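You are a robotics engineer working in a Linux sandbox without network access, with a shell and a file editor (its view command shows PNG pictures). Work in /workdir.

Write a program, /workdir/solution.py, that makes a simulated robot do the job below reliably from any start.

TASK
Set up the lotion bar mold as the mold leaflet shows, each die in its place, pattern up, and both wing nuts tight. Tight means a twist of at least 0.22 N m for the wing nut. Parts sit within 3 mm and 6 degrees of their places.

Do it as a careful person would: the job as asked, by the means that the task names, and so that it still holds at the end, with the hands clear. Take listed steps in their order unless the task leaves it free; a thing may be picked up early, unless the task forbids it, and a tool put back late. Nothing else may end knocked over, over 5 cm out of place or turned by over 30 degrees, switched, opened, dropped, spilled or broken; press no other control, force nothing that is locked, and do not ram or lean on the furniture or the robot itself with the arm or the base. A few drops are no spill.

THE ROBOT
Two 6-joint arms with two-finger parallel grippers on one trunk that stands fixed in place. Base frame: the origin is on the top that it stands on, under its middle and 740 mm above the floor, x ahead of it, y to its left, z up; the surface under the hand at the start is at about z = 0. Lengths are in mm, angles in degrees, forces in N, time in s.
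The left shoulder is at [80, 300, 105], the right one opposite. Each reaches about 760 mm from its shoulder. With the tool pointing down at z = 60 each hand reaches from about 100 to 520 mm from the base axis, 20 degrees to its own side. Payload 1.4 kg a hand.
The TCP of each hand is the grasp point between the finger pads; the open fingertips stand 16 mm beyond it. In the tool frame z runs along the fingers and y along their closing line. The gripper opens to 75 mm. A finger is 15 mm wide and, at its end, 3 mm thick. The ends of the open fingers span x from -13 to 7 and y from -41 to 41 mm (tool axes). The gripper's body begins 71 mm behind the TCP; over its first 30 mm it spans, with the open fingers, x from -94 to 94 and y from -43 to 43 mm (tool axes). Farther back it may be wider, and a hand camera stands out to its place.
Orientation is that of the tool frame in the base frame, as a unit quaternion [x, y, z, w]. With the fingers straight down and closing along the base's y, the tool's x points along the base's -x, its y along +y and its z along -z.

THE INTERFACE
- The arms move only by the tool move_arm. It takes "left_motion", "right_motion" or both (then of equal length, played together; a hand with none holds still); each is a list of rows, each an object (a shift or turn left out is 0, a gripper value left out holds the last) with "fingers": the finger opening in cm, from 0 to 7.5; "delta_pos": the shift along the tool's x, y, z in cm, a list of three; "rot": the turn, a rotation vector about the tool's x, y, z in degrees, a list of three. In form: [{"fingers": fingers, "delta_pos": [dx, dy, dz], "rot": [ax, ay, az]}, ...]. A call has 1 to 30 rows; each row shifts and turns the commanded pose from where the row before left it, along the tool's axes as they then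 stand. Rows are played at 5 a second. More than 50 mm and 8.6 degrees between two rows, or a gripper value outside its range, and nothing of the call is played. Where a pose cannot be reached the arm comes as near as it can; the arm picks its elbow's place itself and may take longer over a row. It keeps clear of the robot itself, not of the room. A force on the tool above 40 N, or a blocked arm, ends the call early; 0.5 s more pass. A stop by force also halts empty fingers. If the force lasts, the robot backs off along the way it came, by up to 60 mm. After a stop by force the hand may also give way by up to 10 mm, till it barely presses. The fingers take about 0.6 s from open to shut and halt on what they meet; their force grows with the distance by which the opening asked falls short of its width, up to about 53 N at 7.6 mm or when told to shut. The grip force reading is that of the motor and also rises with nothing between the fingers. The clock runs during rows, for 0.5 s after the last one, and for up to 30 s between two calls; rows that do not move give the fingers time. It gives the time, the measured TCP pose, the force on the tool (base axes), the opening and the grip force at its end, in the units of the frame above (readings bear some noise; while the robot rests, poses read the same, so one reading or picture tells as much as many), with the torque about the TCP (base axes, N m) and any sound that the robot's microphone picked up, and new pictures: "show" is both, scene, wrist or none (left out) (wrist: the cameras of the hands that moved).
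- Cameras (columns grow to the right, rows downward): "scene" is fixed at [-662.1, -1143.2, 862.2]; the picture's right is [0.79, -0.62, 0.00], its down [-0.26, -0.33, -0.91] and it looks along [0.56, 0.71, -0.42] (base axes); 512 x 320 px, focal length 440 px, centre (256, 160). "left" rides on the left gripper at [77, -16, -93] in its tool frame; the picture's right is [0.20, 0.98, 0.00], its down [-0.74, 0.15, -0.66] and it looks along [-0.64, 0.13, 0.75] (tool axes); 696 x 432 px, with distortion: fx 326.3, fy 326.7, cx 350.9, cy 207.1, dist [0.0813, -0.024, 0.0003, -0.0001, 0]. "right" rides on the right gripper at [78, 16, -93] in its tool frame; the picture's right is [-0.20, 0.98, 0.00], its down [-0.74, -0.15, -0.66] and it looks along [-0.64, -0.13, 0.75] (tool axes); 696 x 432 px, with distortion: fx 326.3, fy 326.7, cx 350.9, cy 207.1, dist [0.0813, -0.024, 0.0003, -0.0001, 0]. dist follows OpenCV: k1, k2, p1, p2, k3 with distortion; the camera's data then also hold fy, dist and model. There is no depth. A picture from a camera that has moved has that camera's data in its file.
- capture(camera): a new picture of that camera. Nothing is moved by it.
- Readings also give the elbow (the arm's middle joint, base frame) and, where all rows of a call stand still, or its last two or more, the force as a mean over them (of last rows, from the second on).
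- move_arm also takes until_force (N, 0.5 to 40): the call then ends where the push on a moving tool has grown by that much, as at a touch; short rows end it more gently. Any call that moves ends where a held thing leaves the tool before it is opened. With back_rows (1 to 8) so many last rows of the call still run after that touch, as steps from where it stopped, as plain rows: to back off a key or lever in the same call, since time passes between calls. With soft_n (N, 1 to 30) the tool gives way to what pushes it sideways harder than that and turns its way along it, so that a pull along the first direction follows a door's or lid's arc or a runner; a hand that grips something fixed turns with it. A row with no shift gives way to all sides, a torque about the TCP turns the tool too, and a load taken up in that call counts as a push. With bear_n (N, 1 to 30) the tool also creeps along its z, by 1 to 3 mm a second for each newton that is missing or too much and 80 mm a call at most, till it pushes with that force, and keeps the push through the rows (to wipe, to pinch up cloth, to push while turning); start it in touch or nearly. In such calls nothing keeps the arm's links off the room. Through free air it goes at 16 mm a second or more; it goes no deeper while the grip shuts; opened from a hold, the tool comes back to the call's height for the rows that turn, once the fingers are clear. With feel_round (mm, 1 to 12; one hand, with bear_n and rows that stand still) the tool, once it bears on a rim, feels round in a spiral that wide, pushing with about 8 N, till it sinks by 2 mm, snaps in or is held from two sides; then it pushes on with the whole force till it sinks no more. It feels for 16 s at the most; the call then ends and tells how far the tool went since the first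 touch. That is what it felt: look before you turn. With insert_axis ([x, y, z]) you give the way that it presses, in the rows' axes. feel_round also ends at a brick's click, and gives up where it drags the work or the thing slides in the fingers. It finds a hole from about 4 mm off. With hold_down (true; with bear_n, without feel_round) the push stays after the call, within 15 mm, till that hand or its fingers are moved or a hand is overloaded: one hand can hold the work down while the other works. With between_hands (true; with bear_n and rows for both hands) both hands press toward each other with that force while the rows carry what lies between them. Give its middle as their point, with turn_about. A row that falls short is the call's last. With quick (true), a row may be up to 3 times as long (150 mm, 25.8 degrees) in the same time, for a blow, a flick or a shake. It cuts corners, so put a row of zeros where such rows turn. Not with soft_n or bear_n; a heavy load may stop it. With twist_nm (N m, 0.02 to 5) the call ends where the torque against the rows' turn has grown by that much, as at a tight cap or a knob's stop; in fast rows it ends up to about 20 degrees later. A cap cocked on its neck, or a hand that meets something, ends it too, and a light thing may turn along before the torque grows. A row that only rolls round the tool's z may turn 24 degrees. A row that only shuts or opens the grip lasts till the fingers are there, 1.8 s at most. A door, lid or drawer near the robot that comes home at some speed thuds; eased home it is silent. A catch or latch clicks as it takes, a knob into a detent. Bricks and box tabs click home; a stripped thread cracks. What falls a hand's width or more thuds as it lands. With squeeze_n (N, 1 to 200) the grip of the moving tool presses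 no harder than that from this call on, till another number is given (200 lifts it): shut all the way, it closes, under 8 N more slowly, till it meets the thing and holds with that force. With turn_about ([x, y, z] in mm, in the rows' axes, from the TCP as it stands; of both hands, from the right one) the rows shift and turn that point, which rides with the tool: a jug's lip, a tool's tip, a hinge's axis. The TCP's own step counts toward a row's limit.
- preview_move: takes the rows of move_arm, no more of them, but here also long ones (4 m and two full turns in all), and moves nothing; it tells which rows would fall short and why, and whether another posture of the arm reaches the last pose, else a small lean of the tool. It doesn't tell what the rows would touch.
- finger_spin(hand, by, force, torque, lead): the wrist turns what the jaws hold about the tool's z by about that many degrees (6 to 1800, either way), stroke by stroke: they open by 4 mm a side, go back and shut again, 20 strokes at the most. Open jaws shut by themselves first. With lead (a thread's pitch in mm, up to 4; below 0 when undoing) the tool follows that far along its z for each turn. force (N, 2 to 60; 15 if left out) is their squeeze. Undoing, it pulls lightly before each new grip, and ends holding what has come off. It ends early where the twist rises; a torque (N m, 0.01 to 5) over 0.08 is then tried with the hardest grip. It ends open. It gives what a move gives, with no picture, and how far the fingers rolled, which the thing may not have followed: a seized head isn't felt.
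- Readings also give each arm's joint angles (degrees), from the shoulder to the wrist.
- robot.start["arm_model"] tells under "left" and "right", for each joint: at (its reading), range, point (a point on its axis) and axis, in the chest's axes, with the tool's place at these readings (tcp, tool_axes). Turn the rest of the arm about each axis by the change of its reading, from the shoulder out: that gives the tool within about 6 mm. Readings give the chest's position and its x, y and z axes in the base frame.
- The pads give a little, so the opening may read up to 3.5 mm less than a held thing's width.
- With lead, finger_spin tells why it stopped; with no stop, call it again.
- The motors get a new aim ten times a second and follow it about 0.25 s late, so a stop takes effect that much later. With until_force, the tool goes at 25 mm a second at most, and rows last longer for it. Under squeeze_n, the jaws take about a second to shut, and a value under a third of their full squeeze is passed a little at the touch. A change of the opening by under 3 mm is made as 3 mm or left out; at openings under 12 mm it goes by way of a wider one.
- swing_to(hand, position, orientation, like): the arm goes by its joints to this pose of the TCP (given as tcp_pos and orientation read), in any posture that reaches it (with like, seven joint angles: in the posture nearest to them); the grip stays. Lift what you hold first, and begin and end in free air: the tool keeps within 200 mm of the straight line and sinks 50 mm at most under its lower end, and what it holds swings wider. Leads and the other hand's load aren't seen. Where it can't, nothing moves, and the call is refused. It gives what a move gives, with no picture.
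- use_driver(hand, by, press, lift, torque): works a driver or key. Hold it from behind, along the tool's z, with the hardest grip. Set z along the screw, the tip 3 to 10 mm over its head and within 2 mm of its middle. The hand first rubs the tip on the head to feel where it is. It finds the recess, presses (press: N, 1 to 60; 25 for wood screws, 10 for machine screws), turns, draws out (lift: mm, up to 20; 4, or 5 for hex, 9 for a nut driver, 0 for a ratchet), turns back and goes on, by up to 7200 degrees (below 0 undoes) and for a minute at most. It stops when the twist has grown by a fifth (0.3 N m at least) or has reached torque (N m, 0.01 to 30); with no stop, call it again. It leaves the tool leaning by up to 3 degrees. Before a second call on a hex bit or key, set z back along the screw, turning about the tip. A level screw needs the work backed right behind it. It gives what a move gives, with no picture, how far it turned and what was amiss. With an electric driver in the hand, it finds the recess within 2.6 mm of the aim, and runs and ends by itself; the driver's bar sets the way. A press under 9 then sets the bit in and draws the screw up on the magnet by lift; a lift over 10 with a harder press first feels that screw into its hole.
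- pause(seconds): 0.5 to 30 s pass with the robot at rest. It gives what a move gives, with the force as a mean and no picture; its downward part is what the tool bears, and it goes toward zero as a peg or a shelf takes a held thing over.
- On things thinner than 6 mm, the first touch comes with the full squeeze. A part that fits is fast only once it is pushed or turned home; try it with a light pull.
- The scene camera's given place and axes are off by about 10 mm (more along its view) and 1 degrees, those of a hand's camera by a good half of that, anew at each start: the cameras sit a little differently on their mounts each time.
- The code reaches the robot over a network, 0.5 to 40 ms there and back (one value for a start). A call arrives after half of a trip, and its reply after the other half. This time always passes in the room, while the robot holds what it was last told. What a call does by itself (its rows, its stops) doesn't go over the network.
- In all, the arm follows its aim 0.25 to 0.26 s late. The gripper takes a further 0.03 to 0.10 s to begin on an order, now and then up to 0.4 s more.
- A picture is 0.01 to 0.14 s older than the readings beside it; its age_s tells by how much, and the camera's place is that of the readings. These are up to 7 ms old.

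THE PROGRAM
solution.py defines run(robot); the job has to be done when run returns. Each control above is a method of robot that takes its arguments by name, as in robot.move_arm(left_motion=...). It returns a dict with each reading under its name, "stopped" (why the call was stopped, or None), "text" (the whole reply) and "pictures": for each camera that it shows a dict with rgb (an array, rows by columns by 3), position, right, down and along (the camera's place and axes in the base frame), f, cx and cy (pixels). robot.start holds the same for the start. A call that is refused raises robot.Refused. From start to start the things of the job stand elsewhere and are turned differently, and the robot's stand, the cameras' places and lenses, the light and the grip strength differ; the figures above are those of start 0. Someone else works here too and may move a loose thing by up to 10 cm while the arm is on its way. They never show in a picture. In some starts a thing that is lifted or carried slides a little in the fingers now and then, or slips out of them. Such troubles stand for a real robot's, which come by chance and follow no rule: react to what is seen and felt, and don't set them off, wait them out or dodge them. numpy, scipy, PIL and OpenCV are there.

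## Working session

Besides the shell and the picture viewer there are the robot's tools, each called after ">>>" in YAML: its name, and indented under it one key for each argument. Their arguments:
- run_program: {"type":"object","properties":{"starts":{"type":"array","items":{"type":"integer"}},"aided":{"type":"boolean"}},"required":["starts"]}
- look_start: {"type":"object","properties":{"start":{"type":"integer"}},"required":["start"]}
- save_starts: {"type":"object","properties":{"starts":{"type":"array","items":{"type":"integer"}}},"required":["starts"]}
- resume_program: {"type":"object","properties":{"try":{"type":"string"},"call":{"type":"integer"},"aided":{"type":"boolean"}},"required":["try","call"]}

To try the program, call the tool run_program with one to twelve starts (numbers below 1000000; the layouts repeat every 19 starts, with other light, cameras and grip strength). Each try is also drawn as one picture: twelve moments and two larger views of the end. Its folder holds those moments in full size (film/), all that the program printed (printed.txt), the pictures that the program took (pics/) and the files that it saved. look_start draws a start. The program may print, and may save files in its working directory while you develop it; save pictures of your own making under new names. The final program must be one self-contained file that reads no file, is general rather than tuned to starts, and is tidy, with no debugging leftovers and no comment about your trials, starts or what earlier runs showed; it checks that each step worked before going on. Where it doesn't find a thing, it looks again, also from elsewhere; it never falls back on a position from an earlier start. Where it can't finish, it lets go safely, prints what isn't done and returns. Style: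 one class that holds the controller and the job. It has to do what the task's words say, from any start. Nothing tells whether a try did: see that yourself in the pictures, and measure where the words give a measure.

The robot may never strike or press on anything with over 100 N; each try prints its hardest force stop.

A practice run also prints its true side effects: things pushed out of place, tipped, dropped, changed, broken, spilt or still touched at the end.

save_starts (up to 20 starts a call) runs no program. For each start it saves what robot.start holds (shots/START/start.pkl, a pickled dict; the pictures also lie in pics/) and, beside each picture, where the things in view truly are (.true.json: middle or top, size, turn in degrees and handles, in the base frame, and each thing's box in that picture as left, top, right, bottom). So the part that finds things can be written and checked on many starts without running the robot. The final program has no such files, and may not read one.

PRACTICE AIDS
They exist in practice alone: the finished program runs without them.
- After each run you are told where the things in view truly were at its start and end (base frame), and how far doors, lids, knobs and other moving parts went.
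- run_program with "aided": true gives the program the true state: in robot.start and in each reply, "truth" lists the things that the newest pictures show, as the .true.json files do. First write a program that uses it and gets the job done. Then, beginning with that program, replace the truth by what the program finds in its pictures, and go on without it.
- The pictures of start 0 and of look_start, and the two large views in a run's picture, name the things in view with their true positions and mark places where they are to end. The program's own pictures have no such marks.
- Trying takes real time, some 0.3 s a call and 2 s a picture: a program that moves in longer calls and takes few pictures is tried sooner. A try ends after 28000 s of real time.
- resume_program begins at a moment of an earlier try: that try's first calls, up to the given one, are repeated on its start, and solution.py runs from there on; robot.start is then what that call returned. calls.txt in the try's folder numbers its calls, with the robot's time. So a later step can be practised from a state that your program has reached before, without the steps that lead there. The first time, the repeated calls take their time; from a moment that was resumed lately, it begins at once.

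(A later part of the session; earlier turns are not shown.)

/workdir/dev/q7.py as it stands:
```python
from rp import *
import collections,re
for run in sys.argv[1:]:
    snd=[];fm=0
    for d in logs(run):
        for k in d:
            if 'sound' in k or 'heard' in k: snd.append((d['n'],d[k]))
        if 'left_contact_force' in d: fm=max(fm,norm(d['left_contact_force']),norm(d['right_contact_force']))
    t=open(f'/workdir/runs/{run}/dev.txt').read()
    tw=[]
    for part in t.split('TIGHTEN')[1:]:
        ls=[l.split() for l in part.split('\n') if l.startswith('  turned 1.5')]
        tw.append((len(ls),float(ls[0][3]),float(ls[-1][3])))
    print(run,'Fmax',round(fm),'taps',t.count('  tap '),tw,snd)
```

>>> run_program:
  starts: [50,51,52,53,54,55,56,59,62,63,64,65]
  aided: true

```text
start 50: the program ran to its end; ended at 1609 s after 1060 calls; force stops 0; side effects: none; picture: runs/045_start50/film.png
truly, at the start (base frame, mm): mold plate middle [371.0, 174.0, 43.0], turned -164.0 degrees; honeycomb die middle [266.0, -92.0, 12.0], turned -99.0 degrees; flower die middle [252.0, -179.0, 12.0], turned -99.0 degrees; leaf die middle [279.0, -5.0, 12.0], turned -99.0 degrees; grooved side wall middle [248.0, 603.0, 28.0], turned -117.0 degrees; divider middle [439.0, -19.0, 25.0], turned -99.0 degrees; divider middle [429.0, -84.0, 25.0], turned -99.0 degrees; divider middle [419.0, -149.0, 25.0], turned -99.0 degrees; divider middle [408.0, -215.0, 25.0], turned -99.0 degrees; clamp frame middle [390.0, 529.0, 19.0], turned -117.0 degrees; wing nut middle [347.0, -54.0, 16.0], turned -99.0 degrees; wing nut middle [332.0, -153.0, 16.0], turned -99.0 degrees; mold die tray middle [345.0, -104.0, 7.0], turned -99.0 degrees; mold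 leaflet middle [625.0, 458.0, 133.0], turned -89.0 degrees; mold wall tray middle [324.0, 564.0, 8.0], turned -117.0 degrees; stick leaflet middle [637.0, -20.0, 133.0], turned -90.0 degrees
truly, at the end (base frame, mm): mold plate middle [337.0, 202.0, 43.0], turned -118.0 degrees; honeycomb die middle [363.0, 252.0, 24.0], turned 62.0 degrees; flower die middle [337.0, 203.0, 24.0], turned -118.0 degrees; leaf die middle [311.0, 153.0, 24.0], turned -118.0 degrees; grooved side wall middle [358.0, 191.0, 34.0], turned 62.0 degrees; grooved side wall middle [316.0, 213.0, 34.0], turned -118.0 degrees; divider middle [376.0, 277.0, 37.0], turned 62.0 degrees; divider middle [324.0, 177.0, 37.0], turned 62.0 degrees; divider middle [350.0, 227.0, 37.0], turned 62.0 degrees; clamp frame middle [337.0, 202.0, 61.0], turned -118.0 degrees; wing nut middle [286.0, 105.0, 75.0], turned -76.0 degrees; wing nut middle [388.0, 300.0, 75.0], turned -85.0 degrees; mold die tray middle [345.0, -104.0, 7.0], turned -99.0 degrees; mold wall tray middle [322.0, 566.0, 8.0], turned -118.0 degrees; mold leaflet middle [625.0, 458.0, 133.0], turned -89.0 degrees; stick leaflet middle [637.0, -20.0, 133.0], turned -90.0 degrees
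The mold is set up and both wing nuts are tight.

start 51: the program did not end by itself; ended at 120 s after 66 calls; force stops 0; side effects: none; picture: runs/045_start51/film.png
truly, at the start (base frame, mm): mold plate middle [342.0, 95.0, 43.0], turned -39.0 degrees; honeycomb die middle [249.0, -224.0, 12.0], turned -86.0 degrees; flower die middle [255.0, -312.0, 12.0], turned -86.0 degrees; leaf die middle [243.0, -137.0, 12.0], turned -86.0 degrees; grooved side wall middle [247.0, 435.0, 28.0], turned -75.0 degrees; grooved side wall middle [315.0, 453.0, 28.0], turned -75.0 degrees; divider middle [402.0, -115.0, 25.0], turned -86.0 degrees; divider middle [407.0, -181.0, 25.0], turned -86.0 degrees; divider middle [411.0, -246.0, 25.0], turned -86.0 degrees; divider middle [416.0, -312.0, 25.0], turned -86.0 degrees; clamp frame middle [402.0, 475.0, 19.0], turned -75.0 degrees; wing nut middle [321.0, -169.0, 16.0], turned -86.0 degrees; wing nut middle [327.0, -269.0, 16.0], turned -86.0 degrees; mold die tray middle [329.0, -219.0, 7.0], turned -86.0 degrees; mold wall tray middle [329.0, 456.0, 8.0], turned -75.0 degrees; mold leaflet middle [623.0, 322.0, 133.0], turned -88.0 degrees
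truly, at the end (base frame, mm): mold plate middle [342.0, 95.0, 43.0], turned -39.0 degrees; honeycomb die middle [249.0, -224.0, 12.0], turned -86.0 degrees; flower die middle [255.0, -312.0, 12.0], turned -86.0 degrees; leaf die middle [243.0, -137.0, 12.0], turned -86.0 degrees; grooved side wall middle [247.0, 435.0, 28.0], turned -75.0 degrees; grooved side wall middle [315.0, 453.0, 28.0], turned -75.0 degrees; divider middle [402.0, -115.0, 25.0], turned -86.0 degrees; divider middle [407.0, -181.0, 25.0], turned -86.0 degrees; divider middle [411.0, -246.0, 25.0], turned -86.0 degrees; divider middle [416.0, -312.0, 25.0], turned -86.0 degrees; clamp frame middle [402.0, 475.0, 19.0], turned -75.0 degrees; wing nut middle [321.0, -169.0, 16.0], turned -86.0 degrees; wing nut middle [327.0, -269.0, 16.0], turned -86.0 degrees; mold die tray middle [329.0, -219.0, 7.0], turned -86.0 degrees; mold leaflet middle [623.0, 322.0, 133.0], turned -88.0 degrees; mold wall tray middle [329.0, 456.0, 8.0], turned -75.0 degrees

start 52: the program did not end by itself; ended at 96 s after 61 calls; force stops 0; side effects: none; picture: runs/045_start52/film.png
truly, at the start (base frame, mm): mold plate middle [319.0, 139.0, 43.0], turned -145.0 degrees; honeycomb die middle [279.0, -142.0, 12.0], turned -91.0 degrees; flower die middle [278.0, -230.0, 12.0], turned -91.0 degrees; leaf die middle [280.0, -54.0, 12.0], turned -91.0 degrees; grooved side wall middle [230.0, 424.0, 28.0], turned -73.0 degrees; grooved side wall middle [297.0, 444.0, 28.0], turned -73.0 degrees; divider middle [440.0, -44.0, 25.0], turned -91.0 degrees; divider middle [439.0, -110.0, 25.0], turned -91.0 degrees; divider middle [439.0, -176.0, 25.0], turned -91.0 degrees; divider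 middle [438.0, -242.0, 25.0], turned -91.0 degrees; clamp frame middle [383.0, 469.0, 19.0], turned -73.0 degrees; wing nut middle [354.0, -92.0, 16.0], turned -91.0 degrees; wing nut middle [353.0, -192.0, 16.0], turned -91.0 degrees; mold die tray middle [359.0, -142.0, 7.0], turned -91.0 degrees; mold wall tray middle [311.0, 448.0, 8.0], turned -73.0 degrees; mold leaflet middle [605.0, 450.0, 133.0], turned -89.0 degrees
truly, at the end (base frame, mm): mold plate middle [319.0, 139.0, 43.0], turned -145.0 degrees; honeycomb die middle [279.0, -142.0, 12.0], turned -91.0 degrees; flower die middle [278.0, -230.0, 12.0], turned -91.0 degrees; leaf die middle [280.0, -54.0, 12.0], turned -91.0 degrees; grooved side wall middle [230.0, 424.0, 28.0], turned -73.0 degrees; grooved side wall middle [297.0, 444.0, 28.0], turned -73.0 degrees; divider middle [440.0, -44.0, 25.0], turned -91.0 degrees; divider middle [439.0, -110.0, 25.0], turned -91.0 degrees; divider middle [439.0, -176.0, 25.0], turned -91.0 degrees; divider middle [438.0, -242.0, 25.0], turned -91.0 degrees; clamp frame middle [383.0, 469.0, 19.0], turned -73.0 degrees; wing nut middle [354.0, -92.0, 16.0], turned -91.0 degrees; wing nut middle [353.0, -192.0, 16.0], turned -91.0 degrees; mold die tray middle [359.0, -142.0, 7.0], turned -91.0 degrees; mold wall tray middle [311.0, 448.0, 8.0], turned -73.0 degrees; mold leaflet middle [605.0, 450.0, 133.0], turned -89.0 degrees

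start 53: the program ran to its end; ended at 1683 s after 1145 calls; force stops 0; side effects: none; picture: runs/045_start53/film.png
truly, at the start (base frame, mm): mold plate middle [321.0, 138.0, 43.0], turned -158.0 degrees; honeycomb die middle [261.0, -230.0, 12.0], turned -101.0 degrees; flower die middle [244.0, -316.0, 12.0], turned -101.0 degrees; leaf die middle [278.0, -143.0, 12.0], turned -101.0 degrees; grooved side wall middle [240.0, 458.0, 28.0], turned -94.0 degrees; grooved side wall middle [310.0, 453.0, 28.0], turned -94.0 degrees; divider middle [437.0, -163.0, 25.0], turned -101.0 degrees; divider middle [425.0, -228.0, 25.0], turned -101.0 degrees; divider middle [412.0, -293.0, 25.0], turned -101.0 degrees; divider middle [399.0, -358.0, 25.0], turned -101.0 degrees; clamp frame middle [400.0, 448.0, 19.0], turned -94.0 degrees; wing nut middle [345.0, -195.0, 16.0], turned -101.0 degrees; wing nut middle [325.0, -293.0, 16.0], turned -101.0 degrees; mold die tray middle [340.0, -245.0, 7.0], turned -101.0 degrees; mold leaflet middle [597.0, 361.0, 133.0], turned -91.0 degrees; mold wall tray middle [325.0, 452.0, 8.0], turned -94.0 degrees
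truly, at the end (base frame, mm): mold plate middle [313.0, 157.0, 43.0], turned -127.0 degrees; honeycomb die middle [346.0, 202.0, 24.0], turned 53.0 degrees; flower die middle [313.0, 157.0, 24.0], turned 53.0 degrees; leaf die middle [279.0, 111.0, 24.0], turned 53.0 degrees; grooved side wall middle [294.0, 171.0, 34.0], turned -127.0 degrees; grooved side wall middle [332.0, 142.0, 34.0], turned 53.0 degrees; divider middle [363.0, 224.0, 37.0], turned 53.0 degrees; clamp frame middle [313.0, 157.0, 61.0], turned -127.0 degrees; wing nut middle [248.0, 68.0, 75.0], turned -103.0 degrees; wing nut middle [379.0, 245.0, 75.0], turned -98.0 degrees; mold die tray middle [340.0, -245.0, 7.0], turned -101.0 degrees; mold wall tray middle [325.0, 452.0, 8.0], turned -94.0 degrees; mold leaflet middle [597.0, 361.0, 133.0], turned -91.0 degrees; stick leaflet middle [637.0, -120.0, 133.0], turned -90.0 degrees
The mold is set up and both wing nuts are tight.

start 54: the program ran to its end; ended at 1725 s after 1130 calls; force stops 0; side effects: none; picture: runs/045_start54/film.png
truly, at the start (base frame, mm): mold plate middle [295.0, 107.0, 43.0], turned 170.0 degrees; honeycomb die middle [283.0, -236.0, 12.0], turned -99.0 degrees; flower die middle [270.0, -323.0, 12.0], turned -99.0 degrees; grooved side wall middle [280.0, 420.0, 28.0], turned -91.0 degrees; grooved side wall middle [350.0, 420.0, 28.0], turned -91.0 degrees; divider middle [456.0, -162.0, 25.0], turned -99.0 degrees; divider middle [446.0, -227.0, 25.0], turned -99.0 degrees; divider middle [436.0, -292.0, 25.0], turned -99.0 degrees; divider middle [426.0, -358.0, 25.0], turned -99.0 degrees; clamp frame middle [440.0, 419.0, 19.0], turned -91.0 degrees; wing nut middle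 [365.0, -198.0, 16.0], turned -99.0 degrees; wing nut middle [350.0, -297.0, 16.0], turned -99.0 degrees; mold die tray middle [362.0, -248.0, 7.0], turned -99.0 degrees; mold wall tray middle [365.0, 419.0, 8.0], turned -91.0 degrees; mold leaflet middle [623.0, 330.0, 133.0], turned -89.0 degrees; stick leaflet middle [637.0, -120.0, 133.0], turned -90.0 degrees
truly, at the end (base frame, mm): mold plate middle [317.0, 136.0, 43.0], turned -131.0 degrees; honeycomb die middle [354.0, 179.0, 24.0], turned 49.0 degrees; grooved side wall middle [299.0, 152.0, 34.0], turned -131.0 degrees; grooved side wall middle [335.0, 121.0, 34.0], turned 49.0 degrees; divider middle [299.0, 115.0, 37.0], turned 49.0 degrees; divider middle [336.0, 157.0, 37.0], turned 49.0 degrees; divider middle [372.0, 199.0, 37.0], turned 49.0 degrees; clamp frame middle [318.0, 137.0, 61.0], turned -131.0 degrees; wing nut middle [390.0, 219.0, 75.0], turned -95.0 degrees; mold die tray middle [362.0, -248.0, 7.0], turned -99.0 degrees; mold wall tray middle [365.0, 419.0, 8.0], turned -91.0 degrees; mold leaflet middle [623.0, 330.0, 133.0], turned -89.0 degrees; stick leaflet middle [637.0, -120.0, 133.0], turned -90.0 degrees
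The mold is set up and both wing nuts are tight.

start 55: the program ran to its end; ended at 1735 s after 1126 calls; force stops 0; side effects: none; picture: runs/045_start55/film.png
truly, at the start (base frame, mm): mold plate middle [358.0, 201.0, 43.0], turned -64.0 degrees; honeycomb die middle [243.0, -110.0, 12.0], turned -91.0 degrees; flower die middle [243.0, -198.0, 12.0], turned -91.0 degrees; leaf die middle [244.0, -22.0, 12.0], turned -91.0 degrees; grooved side wall middle [219.0, 577.0, 28.0], turned -105.0 degrees; grooved side wall middle [287.0, 559.0, 28.0], turned -105.0 degrees; divider middle [404.0, -12.0, 25.0], turned -91.0 degrees; divider middle [404.0, -78.0, 25.0], turned -91.0 degrees; divider middle [403.0, -144.0, 25.0], turned -91.0 degrees; divider middle [403.0, -210.0, 25.0], turned -91.0 degrees; clamp frame middle [374.0, 535.0, 19.0], turned -105.0 degrees; wing nut middle [319.0, -61.0, 16.0], turned -91.0 degrees; wing nut middle [318.0, -161.0, 16.0], turned -91.0 degrees; mold die tray middle [323.0, -111.0, 7.0], turned -91.0 degrees; mold leaflet middle [615.0, 459.0, 133.0], turned -88.0 degrees; mold wall tray middle [301.0, 555.0, 8.0], turned -105.0 degrees
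truly, at the end (base frame, mm): mold plate middle [390.0, 221.0, 43.0], turned -108.0 degrees; honeycomb die middle [407.0, 275.0, 24.0], turned 72.0 degrees; grooved side wall middle [367.0, 229.0, 34.0], turned -108.0 degrees; grooved side wall middle [413.0, 214.0, 34.0], turned 72.0 degrees; divider middle [416.0, 301.0, 37.0], turned 72.0 degrees; clamp frame middle [390.0, 222.0, 61.0], turned -108.0 degrees; wing nut middle [424.0, 325.0, 75.0], turned -81.0 degrees; mold die tray middle [324.0, -111.0, 7.0], turned -91.0 degrees; mold wall tray middle [301.0, 555.0, 8.0], turned -105.0 degrees; mold leaflet middle [615.0, 459.0, 133.0], turned -88.0 degrees; stick leaflet middle [637.0, -20.0, 133.0], turned -90.0 degrees
The mold is set up and both wing nuts are tight.

start 56: the program ran to its end; ended at 1699 s after 1136 calls; force stops 0; side effects: none; picture: runs/045_start56/film.png
truly, at the start (base frame, mm): mold plate middle [321.0, 110.0, 43.0], turned -157.0 degrees; honeycomb die middle [246.0, -164.0, 12.0], turned -93.0 degrees; flower die middle [242.0, -252.0, 12.0], turned -93.0 degrees; leaf die middle [250.0, -76.0, 12.0], turned -93.0 degrees; grooved side wall middle [257.0, 423.0, 28.0], turned -100.0 degrees; grooved side wall middle [326.0, 411.0, 28.0], turned -100.0 degrees; divider middle [410.0, -73.0, 25.0], turned -93.0 degrees; divider middle [407.0, -138.0, 25.0], turned -93.0 degrees; divider middle [404.0, -204.0, 25.0], turned -93.0 degrees; divider middle [401.0, -270.0, 25.0], turned -93.0 degrees; clamp frame middle [415.0, 395.0, 19.0], turned -100.0 degrees; wing nut middle [323.0, -117.0, 16.0], turned -93.0 degrees; wing nut middle [318.0, -217.0, 16.0], turned -93.0 degrees; mold wall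 tray middle [341.0, 408.0, 8.0], turned -100.0 degrees; mold die tray middle [326.0, -168.0, 7.0], turned -93.0 degrees; mold leaflet middle [630.0, 339.0, 133.0], turned -89.0 degrees
truly, at the end (base frame, mm): mold plate middle [318.0, 133.0, 43.0], turned -147.0 degrees; honeycomb die middle [365.0, 163.0, 24.0], turned 32.0 degrees; flower die middle [318.0, 133.0, 24.0], turned 32.0 degrees; leaf die middle [271.0, 103.0, 24.0], turned 33.0 degrees; grooved side wall middle [331.0, 113.0, 34.0], turned 32.0 degrees; grooved side wall middle [305.0, 153.0, 34.0], turned -148.0 degrees; divider middle [342.0, 148.0, 37.0], turned 32.0 degrees; divider middle [389.0, 178.0, 37.0], turned 32.0 degrees; clamp frame middle [318.0, 133.0, 61.0], turned -147.0 degrees; wing nut middle [226.0, 74.0, 75.0], turned -111.0 degrees; wing nut middle [411.0, 192.0, 75.0], turned -124.0 degrees; mold wall tray middle [341.0, 408.0, 8.0], turned -100.0 degrees; mold die tray middle [326.0, -168.0, 7.0], turned -93.0 degrees; mold leaflet middle [630.0, 339.0, 133.0], turned -89.0 degrees; stick leaflet middle [637.0, -120.0, 133.0], turned -90.0 degrees
The mold is set up and both wing nuts are tight.

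start 59: the program ran to its end; ended at 1832 s after 1251 calls; force stops 0; side effects: none; picture: runs/045_start59/film.png
truly, at the start (base frame, mm): mold plate middle [371.0, 74.0, 43.0], turned 169.0 degrees; honeycomb die middle [238.0, -203.0, 12.0], turned -104.0 degrees; flower die middle [216.0, -288.0, 12.0], turned -104.0 degrees; leaf die middle [259.0, -118.0, 12.0], turned -104.0 degrees; grooved side wall middle [249.0, 430.0, 28.0], turned -91.0 degrees; grooved side wall middle [319.0, 429.0, 28.0], turned -91.0 degrees; divider middle [417.0, -147.0, 25.0], turned -104.0 degrees; divider middle [401.0, -211.0, 25.0], turned -104.0 degrees; divider middle [384.0, -275.0, 25.0], turned -104.0 degrees; divider middle [368.0, -339.0, 25.0], turned -104.0 degrees; clamp frame middle [409.0, 427.0, 19.0], turned -91.0 degrees; wing nut middle [298.0, -270.0, 16.0], turned -104.0 degrees; mold die tray middle [315.0, -223.0, 7.0], turned -104.0 degrees; mold wall tray middle [334.0, 429.0, 8.0], turned -91.0 degrees; mold leaflet middle [629.0, 339.0, 133.0], turned -90.0 degrees; stick leaflet middle [637.0, -120.0, 133.0], turned -90.0 degrees
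truly, at the end (base frame, mm): mold plate middle [340.0, 122.0, 43.0], turned 52.0 degrees; honeycomb die middle [305.0, 78.0, 24.0], turned -128.0 degrees; grooved side wall middle [322.0, 136.0, 34.0], turned -128.0 degrees; grooved side wall middle [359.0, 107.0, 34.0], turned 52.0 degrees; divider middle [289.0, 56.0, 37.0], turned 52.0 degrees; clamp frame middle [340.0, 121.0, 61.0], turned -128.0 degrees; wing nut middle [272.0, 35.0, 75.0], turned -95.0 degrees; mold die tray middle [315.0, -223.0, 7.0], turned -104.0 degrees; mold wall tray middle [334.0, 429.0, 8.0], turned -91.0 degrees; mold leaflet middle [629.0, 339.0, 133.0], turned -90.0 degrees; stick leaflet middle [637.0, -120.0, 133.0], turned -90.0 degrees
The mold is set up and both wing nuts are tight.

start 62: the program ran to its end; ended at 1417 s after 1104 calls; force stops 0; side effects: none; picture: runs/045_start62/film.png
truly, at the start (base frame, mm): mold plate middle [314.0, 98.0, 43.0], turned 47.0 degrees; honeycomb die middle [240.0, -208.0, 12.0], turned -87.0 degrees; flower die middle [244.0, -296.0, 12.0], turned -87.0 degrees; leaf die middle [236.0, -120.0, 12.0], turned -87.0 degrees; grooved side wall middle [253.0, 411.0, 28.0], turned -90.0 degrees; grooved side wall middle [323.0, 411.0, 28.0], turned -90.0 degrees; divider middle [396.0, -102.0, 25.0], turned -87.0 degrees; divider middle [399.0, -168.0, 25.0], turned -87.0 degrees; divider middle [402.0, -234.0, 25.0], turned -87.0 degrees; divider middle [405.0, -300.0, 25.0], turned -87.0 degrees; clamp frame middle [413.0, 412.0, 19.0], turned -90.0 degrees; wing nut middle [313.0, -155.0, 16.0], turned -87.0 degrees; wing nut middle [318.0, -255.0, 16.0], turned -87.0 degrees; mold wall tray middle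 [338.0, 411.0, 8.0], turned -90.0 degrees; mold die tray middle [320.0, -205.0, 7.0], turned -87.0 degrees; mold leaflet middle [600.0, 336.0, 133.0], turned -90.0 degrees
truly, at the end (base frame, mm): mold plate middle [365.0, 123.0, 43.0], turned 57.0 degrees; honeycomb die middle [334.0, 77.0, 24.0], turned -123.0 degrees; flower die middle [364.0, 123.0, 24.0], turned 57.0 degrees; leaf die middle [395.0, 171.0, 24.0], turned 57.0 degrees; grooved side wall middle [385.0, 111.0, 34.0], turned 57.0 degrees; grooved side wall middle [345.0, 137.0, 34.0], turned -123.0 degrees; divider middle [320.0, 53.0, 37.0], turned 57.0 degrees; clamp frame middle [364.0, 123.0, 61.0], turned -123.0 degrees; wing nut middle [424.0, 216.0, 75.0], turned -88.0 degrees; wing nut middle [305.0, 31.0, 75.0], turned 78.0 degrees; mold wall tray middle [338.0, 411.0, 8.0], turned -90.0 degrees; mold die tray middle [321.0, -205.0, 7.0], turned -87.0 degrees; mold leaflet middle [600.0, 336.0, 133.0], turned -90.0 degrees; stick leaflet middle [637.0, -120.0, 133.0], turned -90.0 degrees
The mold is set up and both wing nuts are tight.

start 63: the program ran to its end; ended at 1690 s after 1122 calls; force stops 0; side effects: none; picture: runs/045_start63/film.png
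truly, at the start (base frame, mm): mold plate middle [291.0, 124.0, 43.0], turned 19.0 degrees; honeycomb die middle [205.0, -248.0, 12.0], turned -94.0 degrees; flower die middle [199.0, -336.0, 12.0], turned -94.0 degrees; leaf die middle [211.0, -160.0, 12.0], turned -94.0 degrees; grooved side wall middle [194.0, 445.0, 28.0], turned -88.0 degrees; grooved side wall middle [264.0, 448.0, 28.0], turned -88.0 degrees; divider middle [371.0, -160.0, 25.0], turned -94.0 degrees; divider middle [367.0, -226.0, 25.0], turned -94.0 degrees; divider middle [362.0, -292.0, 25.0], turned -94.0 degrees; divider middle [358.0, -358.0, 25.0], turned -94.0 degrees; clamp frame middle [354.0, 451.0, 19.0], turned -88.0 degrees; wing nut middle [283.0, -203.0, 16.0], turned -94.0 degrees; wing nut middle [276.0, -303.0, 16.0], turned -94.0 degrees; mold leaflet middle [575.0, 326.0, 133.0], turned -91.0 degrees; mold die tray middle [285.0, -253.0, 7.0], turned -94.0 degrees; mold wall tray middle [279.0, 448.0, 8.0], turned -88.0 degrees
truly, at the end (base frame, mm): mold plate middle [318.0, 155.0, 43.0], turned 52.0 degrees; honeycomb die middle [283.0, 112.0, 24.0], turned -128.0 degrees; flower die middle [318.0, 156.0, 24.0], turned -128.0 degrees; leaf die middle [353.0, 199.0, 24.0], turned 51.0 degrees; grooved side wall middle [337.0, 141.0, 34.0], turned 51.0 degrees; grooved side wall middle [300.0, 171.0, 34.0], turned -128.0 degrees; divider middle [266.0, 90.0, 37.0], turned 52.0 degrees; clamp frame middle [317.0, 155.0, 61.0], turned -129.0 degrees; wing nut middle [386.0, 242.0, 75.0], turned -92.0 degrees; wing nut middle [249.0, 69.0, 75.0], turned -99.0 degrees; mold die tray middle [285.0, -254.0, 7.0], turned -94.0 degrees; mold wall tray middle [279.0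, 448.0, 8.0], turned -88.0 degrees; mold leaflet middle [575.0, 326.0, 133.0], turned -91.0 degrees; stick leaflet middle [587.0, -120.0, 133.0], turned -90.0 degrees
The mold is set up and both wing nuts are tight.

start 64: the program ran to its end; ended at 1639 s after 1076 calls; force stops 0; side effects: none; picture: runs/045_start64/film.png
truly, at the start (base frame, mm): mold plate middle [291.0, 100.0, 43.0], turned -97.0 degrees; honeycomb die middle [237.0, -229.0, 12.0], turned -84.0 degrees; flower die middle [247.0, -317.0, 12.0], turned -84.0 degrees; leaf die middle [227.0, -142.0, 12.0], turned -84.0 degrees; grooved side wall middle [274.0, 474.0, 28.0], turned -103.0 degrees; grooved side wall middle [342.0, 458.0, 28.0], turned -103.0 degrees; divider middle [385.0, -113.0, 25.0], turned -84.0 degrees; divider middle [392.0, -179.0, 25.0], turned -84.0 degrees; divider middle [400.0, -244.0, 25.0], turned -84.0 degrees; divider middle [407.0, -310.0, 25.0], turned -84.0 degrees; clamp frame middle [430.0, 437.0, 19.0], turned -103.0 degrees; wing nut middle [306.0, -171.0, 16.0], turned -84.0 degrees; wing nut middle [317.0, -271.0, 16.0], turned -84.0 degrees; mold die tray middle [317.0, -220.0, 7.0], turned -84.0 degrees; mold wall tray middle [357.0, 454.0, 8.0], turned -103.0 degrees; mold leaflet middle [637.0, 330.0, 133.0], turned -90.0 degrees
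truly, at the end (base frame, mm): mold plate middle [336.0, 157.0, 43.0], turned -115.0 degrees; honeycomb die middle [360.0, 207.0, 24.0], turned 64.0 degrees; grooved side wall middle [315.0, 167.0, 34.0], turned -116.0 degrees; grooved side wall middle [357.0, 147.0, 34.0], turned 64.0 degrees; divider middle [299.0, 81.0, 37.0], turned 65.0 degrees; divider middle [372.0, 233.0, 37.0], turned 64.0 degrees; clamp frame middle [336.0, 157.0, 61.0], turned -116.0 degrees; wing nut middle [289.0, 58.0, 75.0], turned -80.0 degrees; wing nut middle [384.0, 256.0, 75.0], turned 93.0 degrees; mold die tray middle [317.0, -220.0, 7.0], turned -84.0 degrees; mold wall tray middle [357.0, 454.0, 8.0], turned -103.0 degrees; mold leaflet middle [637.0, 330.0, 133.0], turned -90.0 degrees; stick leaflet middle [637.0, -120.0, 133.0], turned -90.0 degrees
The mold is set up and both wing nuts are tight.

start 65: the program ran to its end; ended at 1744 s after 1168 calls; force stops 0; side effects: none; picture: runs/045_start65/film.png
truly, at the start (base frame, mm): mold plate middle [266.0, 131.0, 43.0], turned -144.0 degrees; flower die middle [235.0, -275.0, 12.0], turned -104.0 degrees; leaf die middle [278.0, -104.0, 12.0], turned -104.0 degrees; grooved side wall middle [278.0, 471.0, 28.0], turned -102.0 degrees; grooved side wall middle [347.0, 457.0, 28.0], turned -102.0 degrees; divider middle [436.0, -133.0, 25.0], turned -104.0 degrees; divider middle [420.0, -197.0, 25.0], turned -104.0 degrees; divider middle [403.0, -261.0, 25.0], turned -104.0 degrees; divider middle [387.0, -325.0, 25.0], turned -104.0 degrees; clamp frame middle [435.0, 439.0, 19.0], turned -102.0 degrees; wing nut middle [341.0, -160.0, 16.0], turned -104.0 degrees; wing nut middle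 [317.0, -257.0, 16.0], turned -104.0 degrees; mold die tray middle [334.0, -209.0, 7.0], turned -104.0 degrees; mold wall tray middle [362.0, 454.0, 8.0], turned -102.0 degrees; mold leaflet middle [636.0, 345.0, 133.0], turned -90.0 degrees; stick leaflet middle [637.0, -120.0, 133.0], turned -90.0 degrees
truly, at the end (base frame, mm): mold plate middle [301.0, 165.0, 43.0], turned -125.0 degrees; honeycomb die middle [333.0, 211.0, 24.0], turned -125.0 degrees; grooved side wall middle [321.0, 151.0, 34.0], turned 55.0 degrees; grooved side wall middle [282.0, 178.0, 34.0], turned -125.0 degrees; divider middle [253.0, 96.0, 37.0], turned 56.0 degrees; divider middle [285.0, 141.0, 37.0], turned 56.0 degrees; divider middle [317.0, 188.0, 37.0], turned 56.0 degrees; divider middle [349.0, 234.0, 37.0], turned 56.0 degrees; clamp frame middle [301.0, 165.0, 61.0], turned -124.0 degrees; wing nut middle [239.0, 74.0, 75.0], turned 93.0 degrees; wing nut middle [364.0, 256.0, 75.0], turned 85.0 degrees; mold die tray middle [334.0, -209.0, 7.0], turned -104.0 degrees; mold wall tray middle [362.0, 454.0, 8.0], turned -102.0 degrees; mold leaflet middle [636.0, 345.0, 133.0], turned -90.0 degrees; stick leaflet middle [637.0, -120.0, 133.0], turned -90.0 degrees
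The mold is set up and both wing nuts are tight.
```

```bash
cd /workdir; for s in 51 52; do echo == $s; ls -la runs/045_start$s | head -20; tail -3 runs/045_start$s/calls.txt | cut -c1-200; cat runs/045_start$s/printed.txt | tail; tail -5 runs/045_start$s/dev.txt; done; dmesg 2>/dev/null | tail -20; free -m
```

```text
== 51
total 13368
drwxr-xr-x   4 agent agent     4096 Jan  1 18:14 .
drwxr-xr-x 108 agent agent     4096 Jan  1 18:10 ..
-rw-r--r--   1 agent agent     1216 Jan  1  1970 calls.txt
-rw-r--r--   1 agent agent       65 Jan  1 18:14 dev.txt
drwxr-xr-x   2 agent agent     4096 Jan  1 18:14 film
-rw-r--r--   1 agent agent  1781664 Jan  1  1970 film.png
-rw-r--r--   1 agent agent 11628762 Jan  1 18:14 log.pk
drwxr-xr-x   2 agent agent     4096 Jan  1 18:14 pics
-rw-r--r--   1 agent agent        0 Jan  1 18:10 printed.txt
-rw-r--r--   1 agent agent   133045 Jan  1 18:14 snap.pk
-rw-r--r--   1 agent agent   107461 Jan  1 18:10 solution.py
64 111.8 s capture
65 116.5 s move_arm
66 120.0 s move_arm
MATCH 0 0.9880597014925373 0.925414364640884 [-8.14 -3.61 -2.16]
== 52
total 12924
drwxr-xr-x   4 agent agent     4096 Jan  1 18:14 .
drwxr-xr-x 108 agent agent     4096 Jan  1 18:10 ..
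-rw-r--r--   1 agent agent     1117 Jan  1  1970 calls.txt
-rw-r--r--   1 agent agent        0 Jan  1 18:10 dev.txt
drwxr-xr-x   2 agent agent     4096 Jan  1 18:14 film
-rw-r--r--   1 agent agent  1496540 Jan  1  1970 film.png
-rw-r--r--   1 agent agent 11467617 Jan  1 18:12 log.pk
drwxr-xr-x   2 agent agent     4096 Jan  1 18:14 pics
-rw-r--r--   1 agent agent        0 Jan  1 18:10 printed.txt
-rw-r--r--   1 agent agent   128930 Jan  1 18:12 snap.pk
-rw-r--r--   1 agent agent   107461 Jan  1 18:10 solution.py
59 91.9 s capture
60 95.8 s move_arm
61 95.8 s capture
               total        used        free      shared  buff/cache   available
Mem:            3984         308        3750          13         100        3676
Swap:              0           0           0
```

```bash
cd /workdir && grep "TROUBLE\|LEANING\|STRAY\|HALT.*force\|Traceback" runs/045_*/dev.txt | cut -c1-220; cd dev; python3 q7.py $(cd ../runs; ls -d 045_* | grep -v "start5[12]") 2>&1 | cut -c1-260
```

```text
runs/045_start53/dev.txt:TROUBLE 395 the wall does not sit in its place
runs/045_start55/dev.txt:TROUBLE 697 the wing nut lies where no hand can grip it
runs/045_start55/dev.txt:TROUBLE 849 the wing nut lies where no hand can grip it
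runs/045_start55/dev.txt:TROUBLE 861 the wing nut lies where no hand can grip it
runs/045_start56/dev.txt:STRAY 389 left [317.61  91.32   9.07] [ 0.03 -1.    0.08] []
runs/045_start56/dev.txt:TROUBLE 389 the wall lies where no hand can grip it
runs/045_start59/dev.txt:TROUBLE 395 the green die does not go into its place
runs/045_start64/dev.txt:TROUBLE 656 the frame has slipped out of the left hand
runs/045_start65/dev.txt:STRAY 324 left [300.68 173.75  58.09] [-0.04 -1.    0.  ] []
runs/045_start65/dev.txt:STRAY 347 left [299.93 173.14  59.84] [-0.05 -0.99  0.11] []
runs/045_start65/dev.txt:TROUBLE 403 the wall cannot be brought over its place
runs/045_start65/dev.txt:TROUBLE 421 the wall cannot be brought over its place
runs/045_start65/dev.txt:LEANING 473
045_start50 Fmax 24 taps 13 [(17, 0.26, 0.58), (15, 0.21, 0.61), (6, 0.26, 0.84)] []
045_start53 Fmax 22 taps 15 [(15, 0.18, 0.54), (11, 0.2, 0.76), (8, 0.18, 0.86)] []
045_start54 Fmax 15 taps 16 [(14, 0.16, 0.64), (18, 0.23, 0.71), (5, 0.3, 0.83)] []
045_start55 Fmax 17 taps 16 [(15, 0.17, 0.56), (11, 0.32, 0.73), (5, 0.17, 0.81)] []
045_start56 Fmax 18 taps 16 [(12, 0.25, 0.61), (18, 0.21, 0.64), (5, 0.23, 0.91)] []
045_start59 Fmax 19 taps 34 [(15, 0.08, 0.75), (16, 0.19, 0.72), (10, 0.21, 0.85)] []
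045_start62 Fmax 22 taps 13 [(13, 0.24, 0.68), (5, 0.35, 0.81), (14, 0.2, 0.84)] []
045_start63 Fmax 18 taps 13 [(11, 0.33, 0.73), (10, 0.34, 0.75), (7, 0.25, 0.89)] []
045_start64 Fmax 17 taps 13 [(13, 0.17, 0.69), (10, 0.24, 0.68), (7, 0.23, 0.86)] []
045_start65 Fmax 16 taps 13 [(15, 0.25, 0.58), (11, 0.21, 0.74), (8, 0.13, 0.96)] []
```

```bash
cd /workdir && sed -n '/===== wing nut/,$p' runs/045_start55/dev.txt | grep -v "   plate\|   held\|turned\|  nut " | cut -c1-210 | head -70
```

```text
===== wing nut
   spot wing nut 0.95 0.93 [313.19 -62.3    5.96] [313.44 -61.89   5.46] 89.6
   spot wing nut 0.92 1.0 [ 311.23 -163.14    6.37] [ 311.62 -162.79    5.53] 89.5
   spot wing nut 0.92 1.0 [313.38 -62.4    5.54] [313.39 -62.21   5.39] 88.9
   spot wing nut 0.84 1.0 [ 311.27 -163.2     5.78] [ 311.32 -163.08    5.54] 88.8
at part n 669 pos [ 311.02 -162.76   22.82] lag [-0.32  0.3   0.18 -0.29 -0.01 -0.05] F [-0.6  1.4  1.7] M [-0.03 -0.01 -0.02] gap 40.0 0.1 
gripped n 670 pos [ 310.54 -163.57   22.94] lag [ 0.5   0.77  0.06 -0.21 -0.09  0.27] F [0.7 1.6 1.1] M [0.   0.04 0.01] gap 16.9 51.1 
   footprint 77 0.0
lowered 3.7 n 685 pos [179.73  82.13  19.47] lag [ 0.1   0.63 -2.11 -0.06 -0.11 -0.14] F [-0.7 -3.2  2.2] M [ 0.09 -0.01  0.  ] gap 16.9 51.1 
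   spot wing nut 0.86 1.0 [306.66 -65.65   3.22] [305.34 -64.01   4.97] 88.1
   spot wing nut 0.85 1.0 [106.94  56.23   1.65] [106.93  55.48   0.04] 62.1
TROUBLE 697 the wing nut lies where no hand can grip it
   spot wing nut 0.95 0.95 [312.96 -62.45   6.07] [313.24 -61.97   5.48] 89.4
   spot wing nut 0.89 1.0 [311.36 -63.22   6.4 ] [311.44 -62.9    5.8 ] 89.3
at part n 710 pos [311.25 -62.65  23.04] lag [-0.24  0.19 -0.04 -0.24 -0.12  0.12] F [0.9 3.3 3.9] M [-0.01  0.06 -0.03] gap 39.8 0.3 
gripped n 711 pos [310.65 -63.36  22.91] lag [ 0.47  0.78  0.09 -0.4   0.04  0.29] F [0.7 2.3 2.7] M [-0.01  0.03 -0.03] gap 16.9 50.9 
   footprint 77 0.32142463
   footprint 77 0.0
lowered 5.4 n 732 pos [135.69 -83.3   17.56] lag [-0.05 -0.43 -0.21 -0.03 -0.17  0.13] F [ 1.5  3.1 16.4] M [ 0.17  0.11 -0.01] gap 16.9 50.9 
   spot wing nut 0.88 1.0 [134.05 -86.05  -0.33] [134.06 -86.04  -0.3 ] 70.0
at part n 747 pos [134.12 -86.39  18.49] lag [-0.31  0.17 -0.49 -0.07  0.13 -0.04] F [0.5 2.2 0.3] M [-0.01  0.   -0.02] gap 40.0 0.1 
gripped n 748 pos [134.21 -86.39  18.59] lag [-0.28  0.27 -0.59 -0.07  0.13 -0.04] F [0.8 0.1 0. ] M [-0.02  0.01  0.02] gap 16.8 50.7 
CHECKPOINT 751 got10 t 1079.2
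  miss [ 0.6  -0.67 29.14  0.25  0.08 -0.13] True
  miss [ 0.78 -0.32 16.39  0.42  0.08  0.19] True
  tap [0 0] [ 0.23 -0.39  0.35 -0.55 -0.09 -0.08] 0.6 1.6
  home [-0.18 -0.01  0.13  0.06  0.21 -0.1 ] [5.0, -0.2, 9.8] 3.2
  seated 0.98 1.0 [-0.12 -0.16  0.21  0.04 -0.03 -0.01]
CHECKPOINT 834 at11 t 1192.3
===== wing nut
   spot wing nut 1.0 1.0 [111.6   54.22   2.95] [111.93  57.46   0.25] 61.5
   spot wing nut 0.86 1.0 [108.21  50.27   0.57] [108.23  50.34   0.  ] 62.0
   spot wing nut 0.81 1.0 [106.64  56.23   1.44] [106.83  55.64   0.01] 62.0
TROUBLE 849 the wing nut lies where no hand can grip it
   spot wing nut 0.98 1.0 [111.52  54.53   2.83] [111.84  57.7    0.2 ] 61.6
   spot wing nut 0.86 1.0 [108.4   50.15   0.26] [108.41  50.21  -0.12] 62.3
   spot wing nut 0.78 1.0 [106.58  56.16   1.24] [106.74  55.58  -0.06] 62.2
TROUBLE 861 the wing nut lies where no hand can grip it
   spot wing nut 0.97 1.0 [111.48  53.98   3.01] [111.78  57.28   0.27] 61.4
   spot wing nut 0.81 1.0 [108.9   50.21   0.35] [108.93  50.27  -0.02] 62.5
at part n 875 pos [108.78  50.04  18.07] lag [0.27 0.03 0.08 0.45 0.08 0.28] F [ 2.1 -1.1 -2. ] M [-0.04  0.   -0.02] gap 39.8 0.0 
gripped n 876 pos [109.17  49.83  18.2 ] lag [ 0.34 -0.42 -0.03  0.24  0.07  0.06] F [-1.   0.9  0. ] M [ 0.03 -0.01  0.  ] gap 17.0 50.9 
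   footprint 27 0.0007424172
lowered 2.8 n 889 pos [270.97 290.24  18.94] lag [ 0.75 -0.75 -0.65 -0.14  0.56 -0.2 ] F [0.8 1.7 5.8] M [ 0.03 -0.03  0.  ] gap 17.0 51.1 
   spot wing nut 0.83 1.0 [271.07 291.81  -0.26] [271.06 291.77  -0.34] 66.3
at part n 900 pos [271.51 292.08  17.63] lag [ 0.46  0.29  0.37 -0.17  0.17 -0.16] F [-1.8 -0.9 -0.7] M [ 0.   -0.02  0.03] gap 40.0 0.0 
gripped n 901 pos [271.92 291.79  17.43] lag [ 0.36  0.78  0.57 -0.17  0.17 -0.06] F [-0.3  0.1  0.1] M [ 0.03  0.   -0.01] gap 16.8 51.5 
CHECKPOINT 904 got11 t 1328.9
  miss [ 1.79 -2.24 30.19  0.59 -0.04  0.59] True
  miss [ 0.96  0.08 16.79  0.1   0.05  0.29] True
  tap [0 0] [-0.59 -0.19  0.25 -0.34  0.19  0.05] 0.4 0.7
  home [-0.07  0.57 -0.73  0.24  0.02  0.02] [3.9, -3.2, 10.0] 2.3
  seated 0.93 1.0 [-0.22  0.04 -0.14 -0.   -0.13  0.01]
CHECKPOINT 988 clamp t 1447.3
HALT 1021 left stopped in row 21 (left hand): the torque grew by the amount asked; the commanded pose is now the measured one []
TIGHTEN 10
HALT 1074 left stopped in row 27 (left hand): the torque grew by the amount asked; the commanded pose is now the measured one []
TIGHTEN 11
HALT 1099 left stopped in row 16 (left hand): the torque grew by the amount asked; the commanded pose is now the measured one []
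TIGHTEN 10
HALT 1118 left stopped in row 10 (left hand): the torque grew by the amount asked; the commanded pose is now the measured one []
```

```bash
cd /workdir && sed -n '/===== wall/,/===== divider/p' runs/045_start65/dev.txt | cut -c1-190 | head -120
```

```text
===== wall
   spot wall 0.94 0.46 [343.46 451.44   2.31] [341.02 450.18   4.55] -102.7
   spot wall 0.95 1.0 [343.01 449.51   3.13] [343.03 449.19   3.57] -102.9
   spot wall 0.93 0.63 [274.27 464.62   3.67] [274.44 464.41   3.98] -102.8
at part n 289 pos [332.46 402.06  50.95] lag [ 0.29 -0.26  0.05  0.02 -0.26  0.04] F [ 0.5  0.3 -0.2] M [ 0.    0.   -0.03] gap 35.8 0.1 
gripped n 290 pos [332.57 402.46  51.15] lag [-0.12 -0.27 -0.15  0.02 -0.26  0.04] F [-1.4  0.7 -0.5] M [-0.01 -0.01  0.  ] gap 10.3 55.6 
   held fresh 0.99 1.0 [ 1.16  0.11  0.96 -0.38 -0.43  0.19] 10.3
   held  0.99 0.94 [-0.08  0.08  1.43  0.37  0.95 -0.06] 10.3
CHECKPOINT 293 got3 t 440.0
   held  0.97 0.88 [-0.01  0.02  0.1   0.04  0.07 -0.08] 10.3
   plate 1.0 1.0 0.29 [ 0.36  0.03 -0.02  0.09  0.08  0.17] plate
  miss [-1.37 -1.62 29.24 -0.33 -0.14  0.29] True
   held  0.97 0.88 [ 0.01  0.02  0.09 -0.02  0.01 -0.05] 10.3
   plate 1.0 1.0 0.33 [ 1.06  0.51 -0.1   0.    0.04 -0.22] plate
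  miss [-1.91 -3.63  8.5   0.11  0.07  0.06] True
   held  0.96 0.82 [ 0.04  0.02 -0.12  0.03  0.01 -0.04] 10.3
   plate 1.0 1.0 0.31 [-0.03 -0.18 -0.74 -0.04  0.11  0.04] plate
  trim [ 0.26  0.15  2.06 -0.19  0.29 -0.02] 13.0 3.5 True 0.9658119658119658
   held  0.97 0.88 [-0.01 -0.02 -0.06 -0.03 -0.06  0.01] 10.3
   plate 1.0 1.0 0.32 [-0.35 -0.2   0.94  0.04 -0.11  0.01] plate
   held  0.91 0.82 [-0.04 -0.    0.22 -0.03  0.12  0.07] 10.3
   plate 1.0 1.0 0.33 [-0.3   0.56 -0.07  0.    0.08 -0.01] plate
  tap [0 0] [ 0.49  0.16 -1.52  0.02 -0.15 -0.28] -1.3 3.1
   held  0.89 0.94 [-0.07 -0.06 -0.32 -0.14 -0.46  0.13] 10.3
   plate 1.0 1.0 0.31 [ 0.57  0.13 -0.28 -0.01 -0.06  0.01] plate
  slid [-0.21 -0.26  0.64 -0.38  0.56 -0.13] [-3.1, 2.6, 1.2]
   held  0.77 0.94 [ 0.02 -0.04 -0.12 -0.02 -0.06  0.05] 10.3
   plate 1.0 1.0 0.31 [ 0.1  -0.38 -0.53 -0.02  0.04 -0.01] plate
  home [-0.21 -0.13  0.61 -0.43  0.47 -0.22] [1.8, 0.2, 13.4] 2.9
   plate 1.0 1.0 0.51 [-0.59 -0.05  0.82  0.01 -0.1   0.08] plate
  seated 0.84 0.87 [-0.32 -0.06 -0.88  0.24  0.26 -0.06]
CHECKPOINT 315 at4 t 465.4
===== wall
   locate [np.float64(0.21), np.float64(0.36), np.float64(0.61), np.float64(0.09), np.float64(0.1)]
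STRAY 324 left [300.68 173.75  58.09] [-0.04 -1.    0.  ] []
  tumble 1 [ 0.  0. -1.] [-0.04 -0.   -1.  ] [-0. -1. -0.] 46
lowered 0.7 n 334 pos [300.89 173.37  68.76] lag [-0.2   0.41  1.94  0.13 -0.08  0.01] F [-0.5  0.   1.1] M [0.01 0.04 0.  ] gap 68.9 0.1 
grabbed n 336 pos [284.55 183.9   68.67] lag [ -0.11 -19.03   1.96   4.6    0.22  -0.44] F [-3.1  2.5  1.2] M [-0.13  0.14 -0.22] gap 10.1 56.1 
   locate [np.float64(0.41), np.float64(0.33), np.float64(0.61), np.float64(0.13), np.float64(0.1)]
STRAY 347 left [299.93 173.14  59.84] [-0.05 -0.99  0.11] []
  tumble 1 [-0.    0.11 -0.99] [-0.05 -0.   -1.  ] [ 0. -1. -0.] 46
lowered -0.3 n 356 pos [300.65 172.9   70.37] lag [-0.22  0.26  2.01  0.05  0.16 -0.34] F [-2.7  1.8 -0.3] M [ 0.02 -0.01  0.  ] gap 69.8 0.1 
grabbed n 358 pos [300.04 173.59  70.36] lag [-0.43  1.14  2.12 -0.15  0.04 -0.09] F [-0.4 -0.2 -0.3] M [0.02 0.07 0.  ] gap 0.0 43.2 
   locate [np.float64(0.41), np.float64(0.16), np.float64(0.45), np.float64(0.09), np.float64(0.11)]
   spot wall 0.93 1.0 [274.07 464.68   3.11] [273.24 464.08   4.12] -102.9
   spot wall 0.92 1.0 [274.65 464.97   3.16] [274.65 464.69   3.53] -102.8
at part n 383 pos [264.33 417.58  51.14] lag [ 0.23 -0.4  -0.14  0.04 -0.01 -0.01] F [0.4 0.6 1.2] M [-0.02  0.02 -0.03] gap 35.8 0.1 
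gripped n 384 pos [264.22 417.18  50.75] lag [ 0.65 -0.38  0.25 -0.21  0.1  -0.02] F [-1.5  0.2  0.3] M [-0.03  0.02 -0.03] gap 10.3 56.3 
   held fresh 0.85 1.0 [ 0.68 -0.    0.3   0.03 -0.8   0.14] 10.3
   held  0.9 0.94 [ 0.06 -0.07  0.82  0.38  0.88  0.04] 10.3
CHECKPOINT 387 got4 t 584.1
   held  0.98 1.0 [-0.1   0.19  0.19  0.23  0.16  0.04] 10.3
   plate 0.61 0.0 0.43 [-0.   -2.3   2.72 -0.07  0.44 -0.44] plate
   plate 0.6 0.0 0.43 [-0.   -2.32  2.68 -0.06  0.46 -0.45] plate
  miss [-2.17  1.15 28.26 -0.21 -0.16  0.41] False
   plate 1.0 1.0 0.5 [-0.01  0.03  0.04 -0.1  -0.01  0.  ] plate
   held  0.95 1.0 [-0.07  0.11  0.32  0.02  0.07 -0.1 ] 10.3
   plate 0.57 1.0 0.38 [ 0.   -1.29  2.05 -0.1   0.59 -0.23] plate
   plate 0.57 1.0 0.38 [ 0.   -1.28  2.07 -0.1   0.6  -0.23] plate
  miss [-2.77  4.24 28.72  0.19 -0.21  0.8 ] False
   plate 1.0 1.0 0.49 [-0.06  0.03  0.01 -0.08 -0.04 -0.01] plate
   held  0.96 0.88 [-0.09  0.03  0.43 -0.08  0.12  0.02] 10.3
   plate 0.63 1.0 0.43 [-0.   -0.56  2.59 -0.1   0.43 -0.16] plate
   plate 0.63 1.0 0.43 [-0.   -0.55  2.59 -0.1   0.43 -0.16] plate
  miss [-2.07  2.54 27.24  0.05 -0.12  0.44] False
TROUBLE 403 the wall cannot be brought over its place
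   plate 1.0 1.0 0.52 [-0.03  0.05 -0.01 -0.07 -0.01  0.  ] plate
CHECKPOINT 406 got4 t 618.0
   held  0.96 0.82 [-0.07  0.05  0.27 -0.04  0.05 -0.02] 10.3
   plate 0.63 1.0 0.43 [-0.   -0.52  2.26 -0.1   0.37 -0.13] plate
   plate 0.63 1.0 0.43 [-0.   -0.52  2.26 -0.1   0.38 -0.13] plate
  miss [-2.47  2.27 28.76 -0.04 -0.09  0.58] False
   plate 1.0 1.0 0.52 [-0.02  0.03  0.03 -0.1  -0.01  0.  ] plate
   held  0.95 0.82 [-0.04  0.01  0.18  0.01  0.04  0.01] 10.3
   plate 0.58 1.0 0.38 [ 0.   -0.95  1.74 -0.13  0.52 -0.23] plate
   plate 0.58 1.0 0.38 [ 0.   -0.95  1.74 -0.13  0.52 -0.22] plate
  miss [-1.74  3.   30.01 -0.07 -0.19  0.28] False
   plate 1.0 1.0 0.52 [-0.    0.05  0.02 -0.1   0.01  0.01] plate
   held  0.93 0.82 [-0.03  0.02  0.15 -0.03  0.04 -0.  ] 10.3
   plate 0.58 1.0 0.38 [ 0.   -0.97  1.65 -0.1   0.54 -0.26] plate
   plate 0.58 1.0 0.38 [ 0.   -0.96  1.66 -0.1   0.54 -0.26] plate
  miss [-2.08  3.03 29.77  0.16 -0.1   0.32] False
TROUBLE 421 the wall cannot be brought over its place
   held  0.97 0.94 [-0.01 -0.04  0.03 -0.15  0.06 -0.01] 10.3
   footprint 12 0.0
lowered 2.7 n 432 pos [433.77 163.55  45.71] lag [ 0.38  0.17  2.93  0.15  0.2  -0.  ] F [ 1.5 -0.3  6.5] M [-0.07  0.12  0.02] gap 10.3 55.9 
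   plate 1.0 1.0 0.55 [-0.04  0.04  0.01 -0.09 -0.02  0.  ] plate
   spot wall 0.97 1.0 [404.49 126.28  -1.57] [404.46 126.29  -1.39] 53.2
   spot wall 0.97 1.0 [404.48 126.28  -1.57] [404.47 126.29  -1.39] 53.2
   spot wall 0.94 0.99 [405.17 125.24  -0.82] [405.15 125.12  -0.68] 53.0
   spot wall 0.94 0.99 [405.17 125.24  -0.82] [405.15 125.12  -0.68] 53.0
at part n 447 pos [376.55  86.62  45.88] lag [-0.05 -0.34  0.12  0.05  0.08  0.13] F [ 1.5 -0.8 -1. ] M [ 0.   -0.02  0.03] gap 35.6 0.1 
gripped n 448 pos [376.65  86.62  46.08] lag [-0.1  -0.41 -0.08  0.05  0.08  0.13] F [-0.7 -0.2 -0.4] M [-0.04  0.02  0.  ] gap 10.4 56.1 
   held fresh 0.95 1.0 [ 1.39  0.03  0.44 -0.14 -0.19 -0.07] 10.4
   held  0.96 1.0 [-0.08  0.06  0.62 -0.23  0.4  -0.03] 10.4
CHECKPOINT 451 got4 t 682.2
   held  0.96 0.94 [ 0.07  0.01 -0.09  0.1   0.13 -0.15] 10.4
   plate 1.0 1.0 0.12 [-0.    1.59 -0.17 -0.03  0.06 -0.06] plate
  miss [-4.32  2.   28.71  0.02 -0.21  0.43] True
   held  0.95 0.94 [ 0.06 -0.02 -0.1  -0.01 -0.06  0.04] 10.4
   plate 1.0 1.0 0.12 [ 0.    0.43 -0.13  0.02  0.05 -0.24] plate
  miss [ 1.19  1.53  8.88 -0.28  0.2   0.34] True
   held  0.94 0.94 [ 0.03 -0.04 -0.13  0.01 -0.06 -0.  ] 10.4
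   plate 1.0 1.0 0.12 [ 0.   -0.22 -0.33  0.04  0.1   0.13] plate
  trim [-0.12 -0.09  1.23  0.15 -0.22 -0.03] 12.4 4.2 True 0.9426229508196722
   held  0.96 0.94 [-0.   -0.01 -0.08  0.01 -0.08  0.  ] 10.4
   plate 1.0 1.0 0.12 [-0.    0.33  0.44 -0.05 -0.14 -0.08] plate
   held  0.94 0.94 [-0.    0.02  0.02 -0.14  0.12 -0.04] 10.4
   plate 1.0 1.0 0.12 [-0.   -0.02  0.03 -0.   -0.01  0.09] plate
  tap [0 0] [-0.15 -0.35 -0.72 -0.25 -0.06  0.1 ] -0.6 0.2
   held  0.95 1.0 [-0.12  0.02 -0.22 -0.19 -0.61  0.07] 10.4
   plate 1.0 1.0 0.12 [ 0.    0.07 -0.07  0.01  0.02 -0.2 ] plate
  slid [ 0.35 -0.63  2.13 -0.49  1.33  0.3 ] [-1.8, 4.3, 3.2]
   held  0.96 1.0 [ 0.    0.01 -0.04 -0.01  0.41  0.07] 10.4
   plate 1.0 1.0 0.12 [ 0.   -0.28 -0.39  0.05  0.12  0.01] plate
  home [ 0.59 -0.6   0.6  -0.59  0.55  0.24] [3.6, 2.1, 12.4] 3.8
   plate 1.0 1.0 0.26 [ 0.29 -0.12  0.63 -0.08 -0.21  0.23] plate
LEANING 473
   plate 1.0 1.0 0.26 [-0.43 -0.42 -0.19  0.02  0.07  0.15] plate
  seated 0.88 0.86 [ 0.51  0.05 -1.03 -0.14 -0.26  0.12]
```

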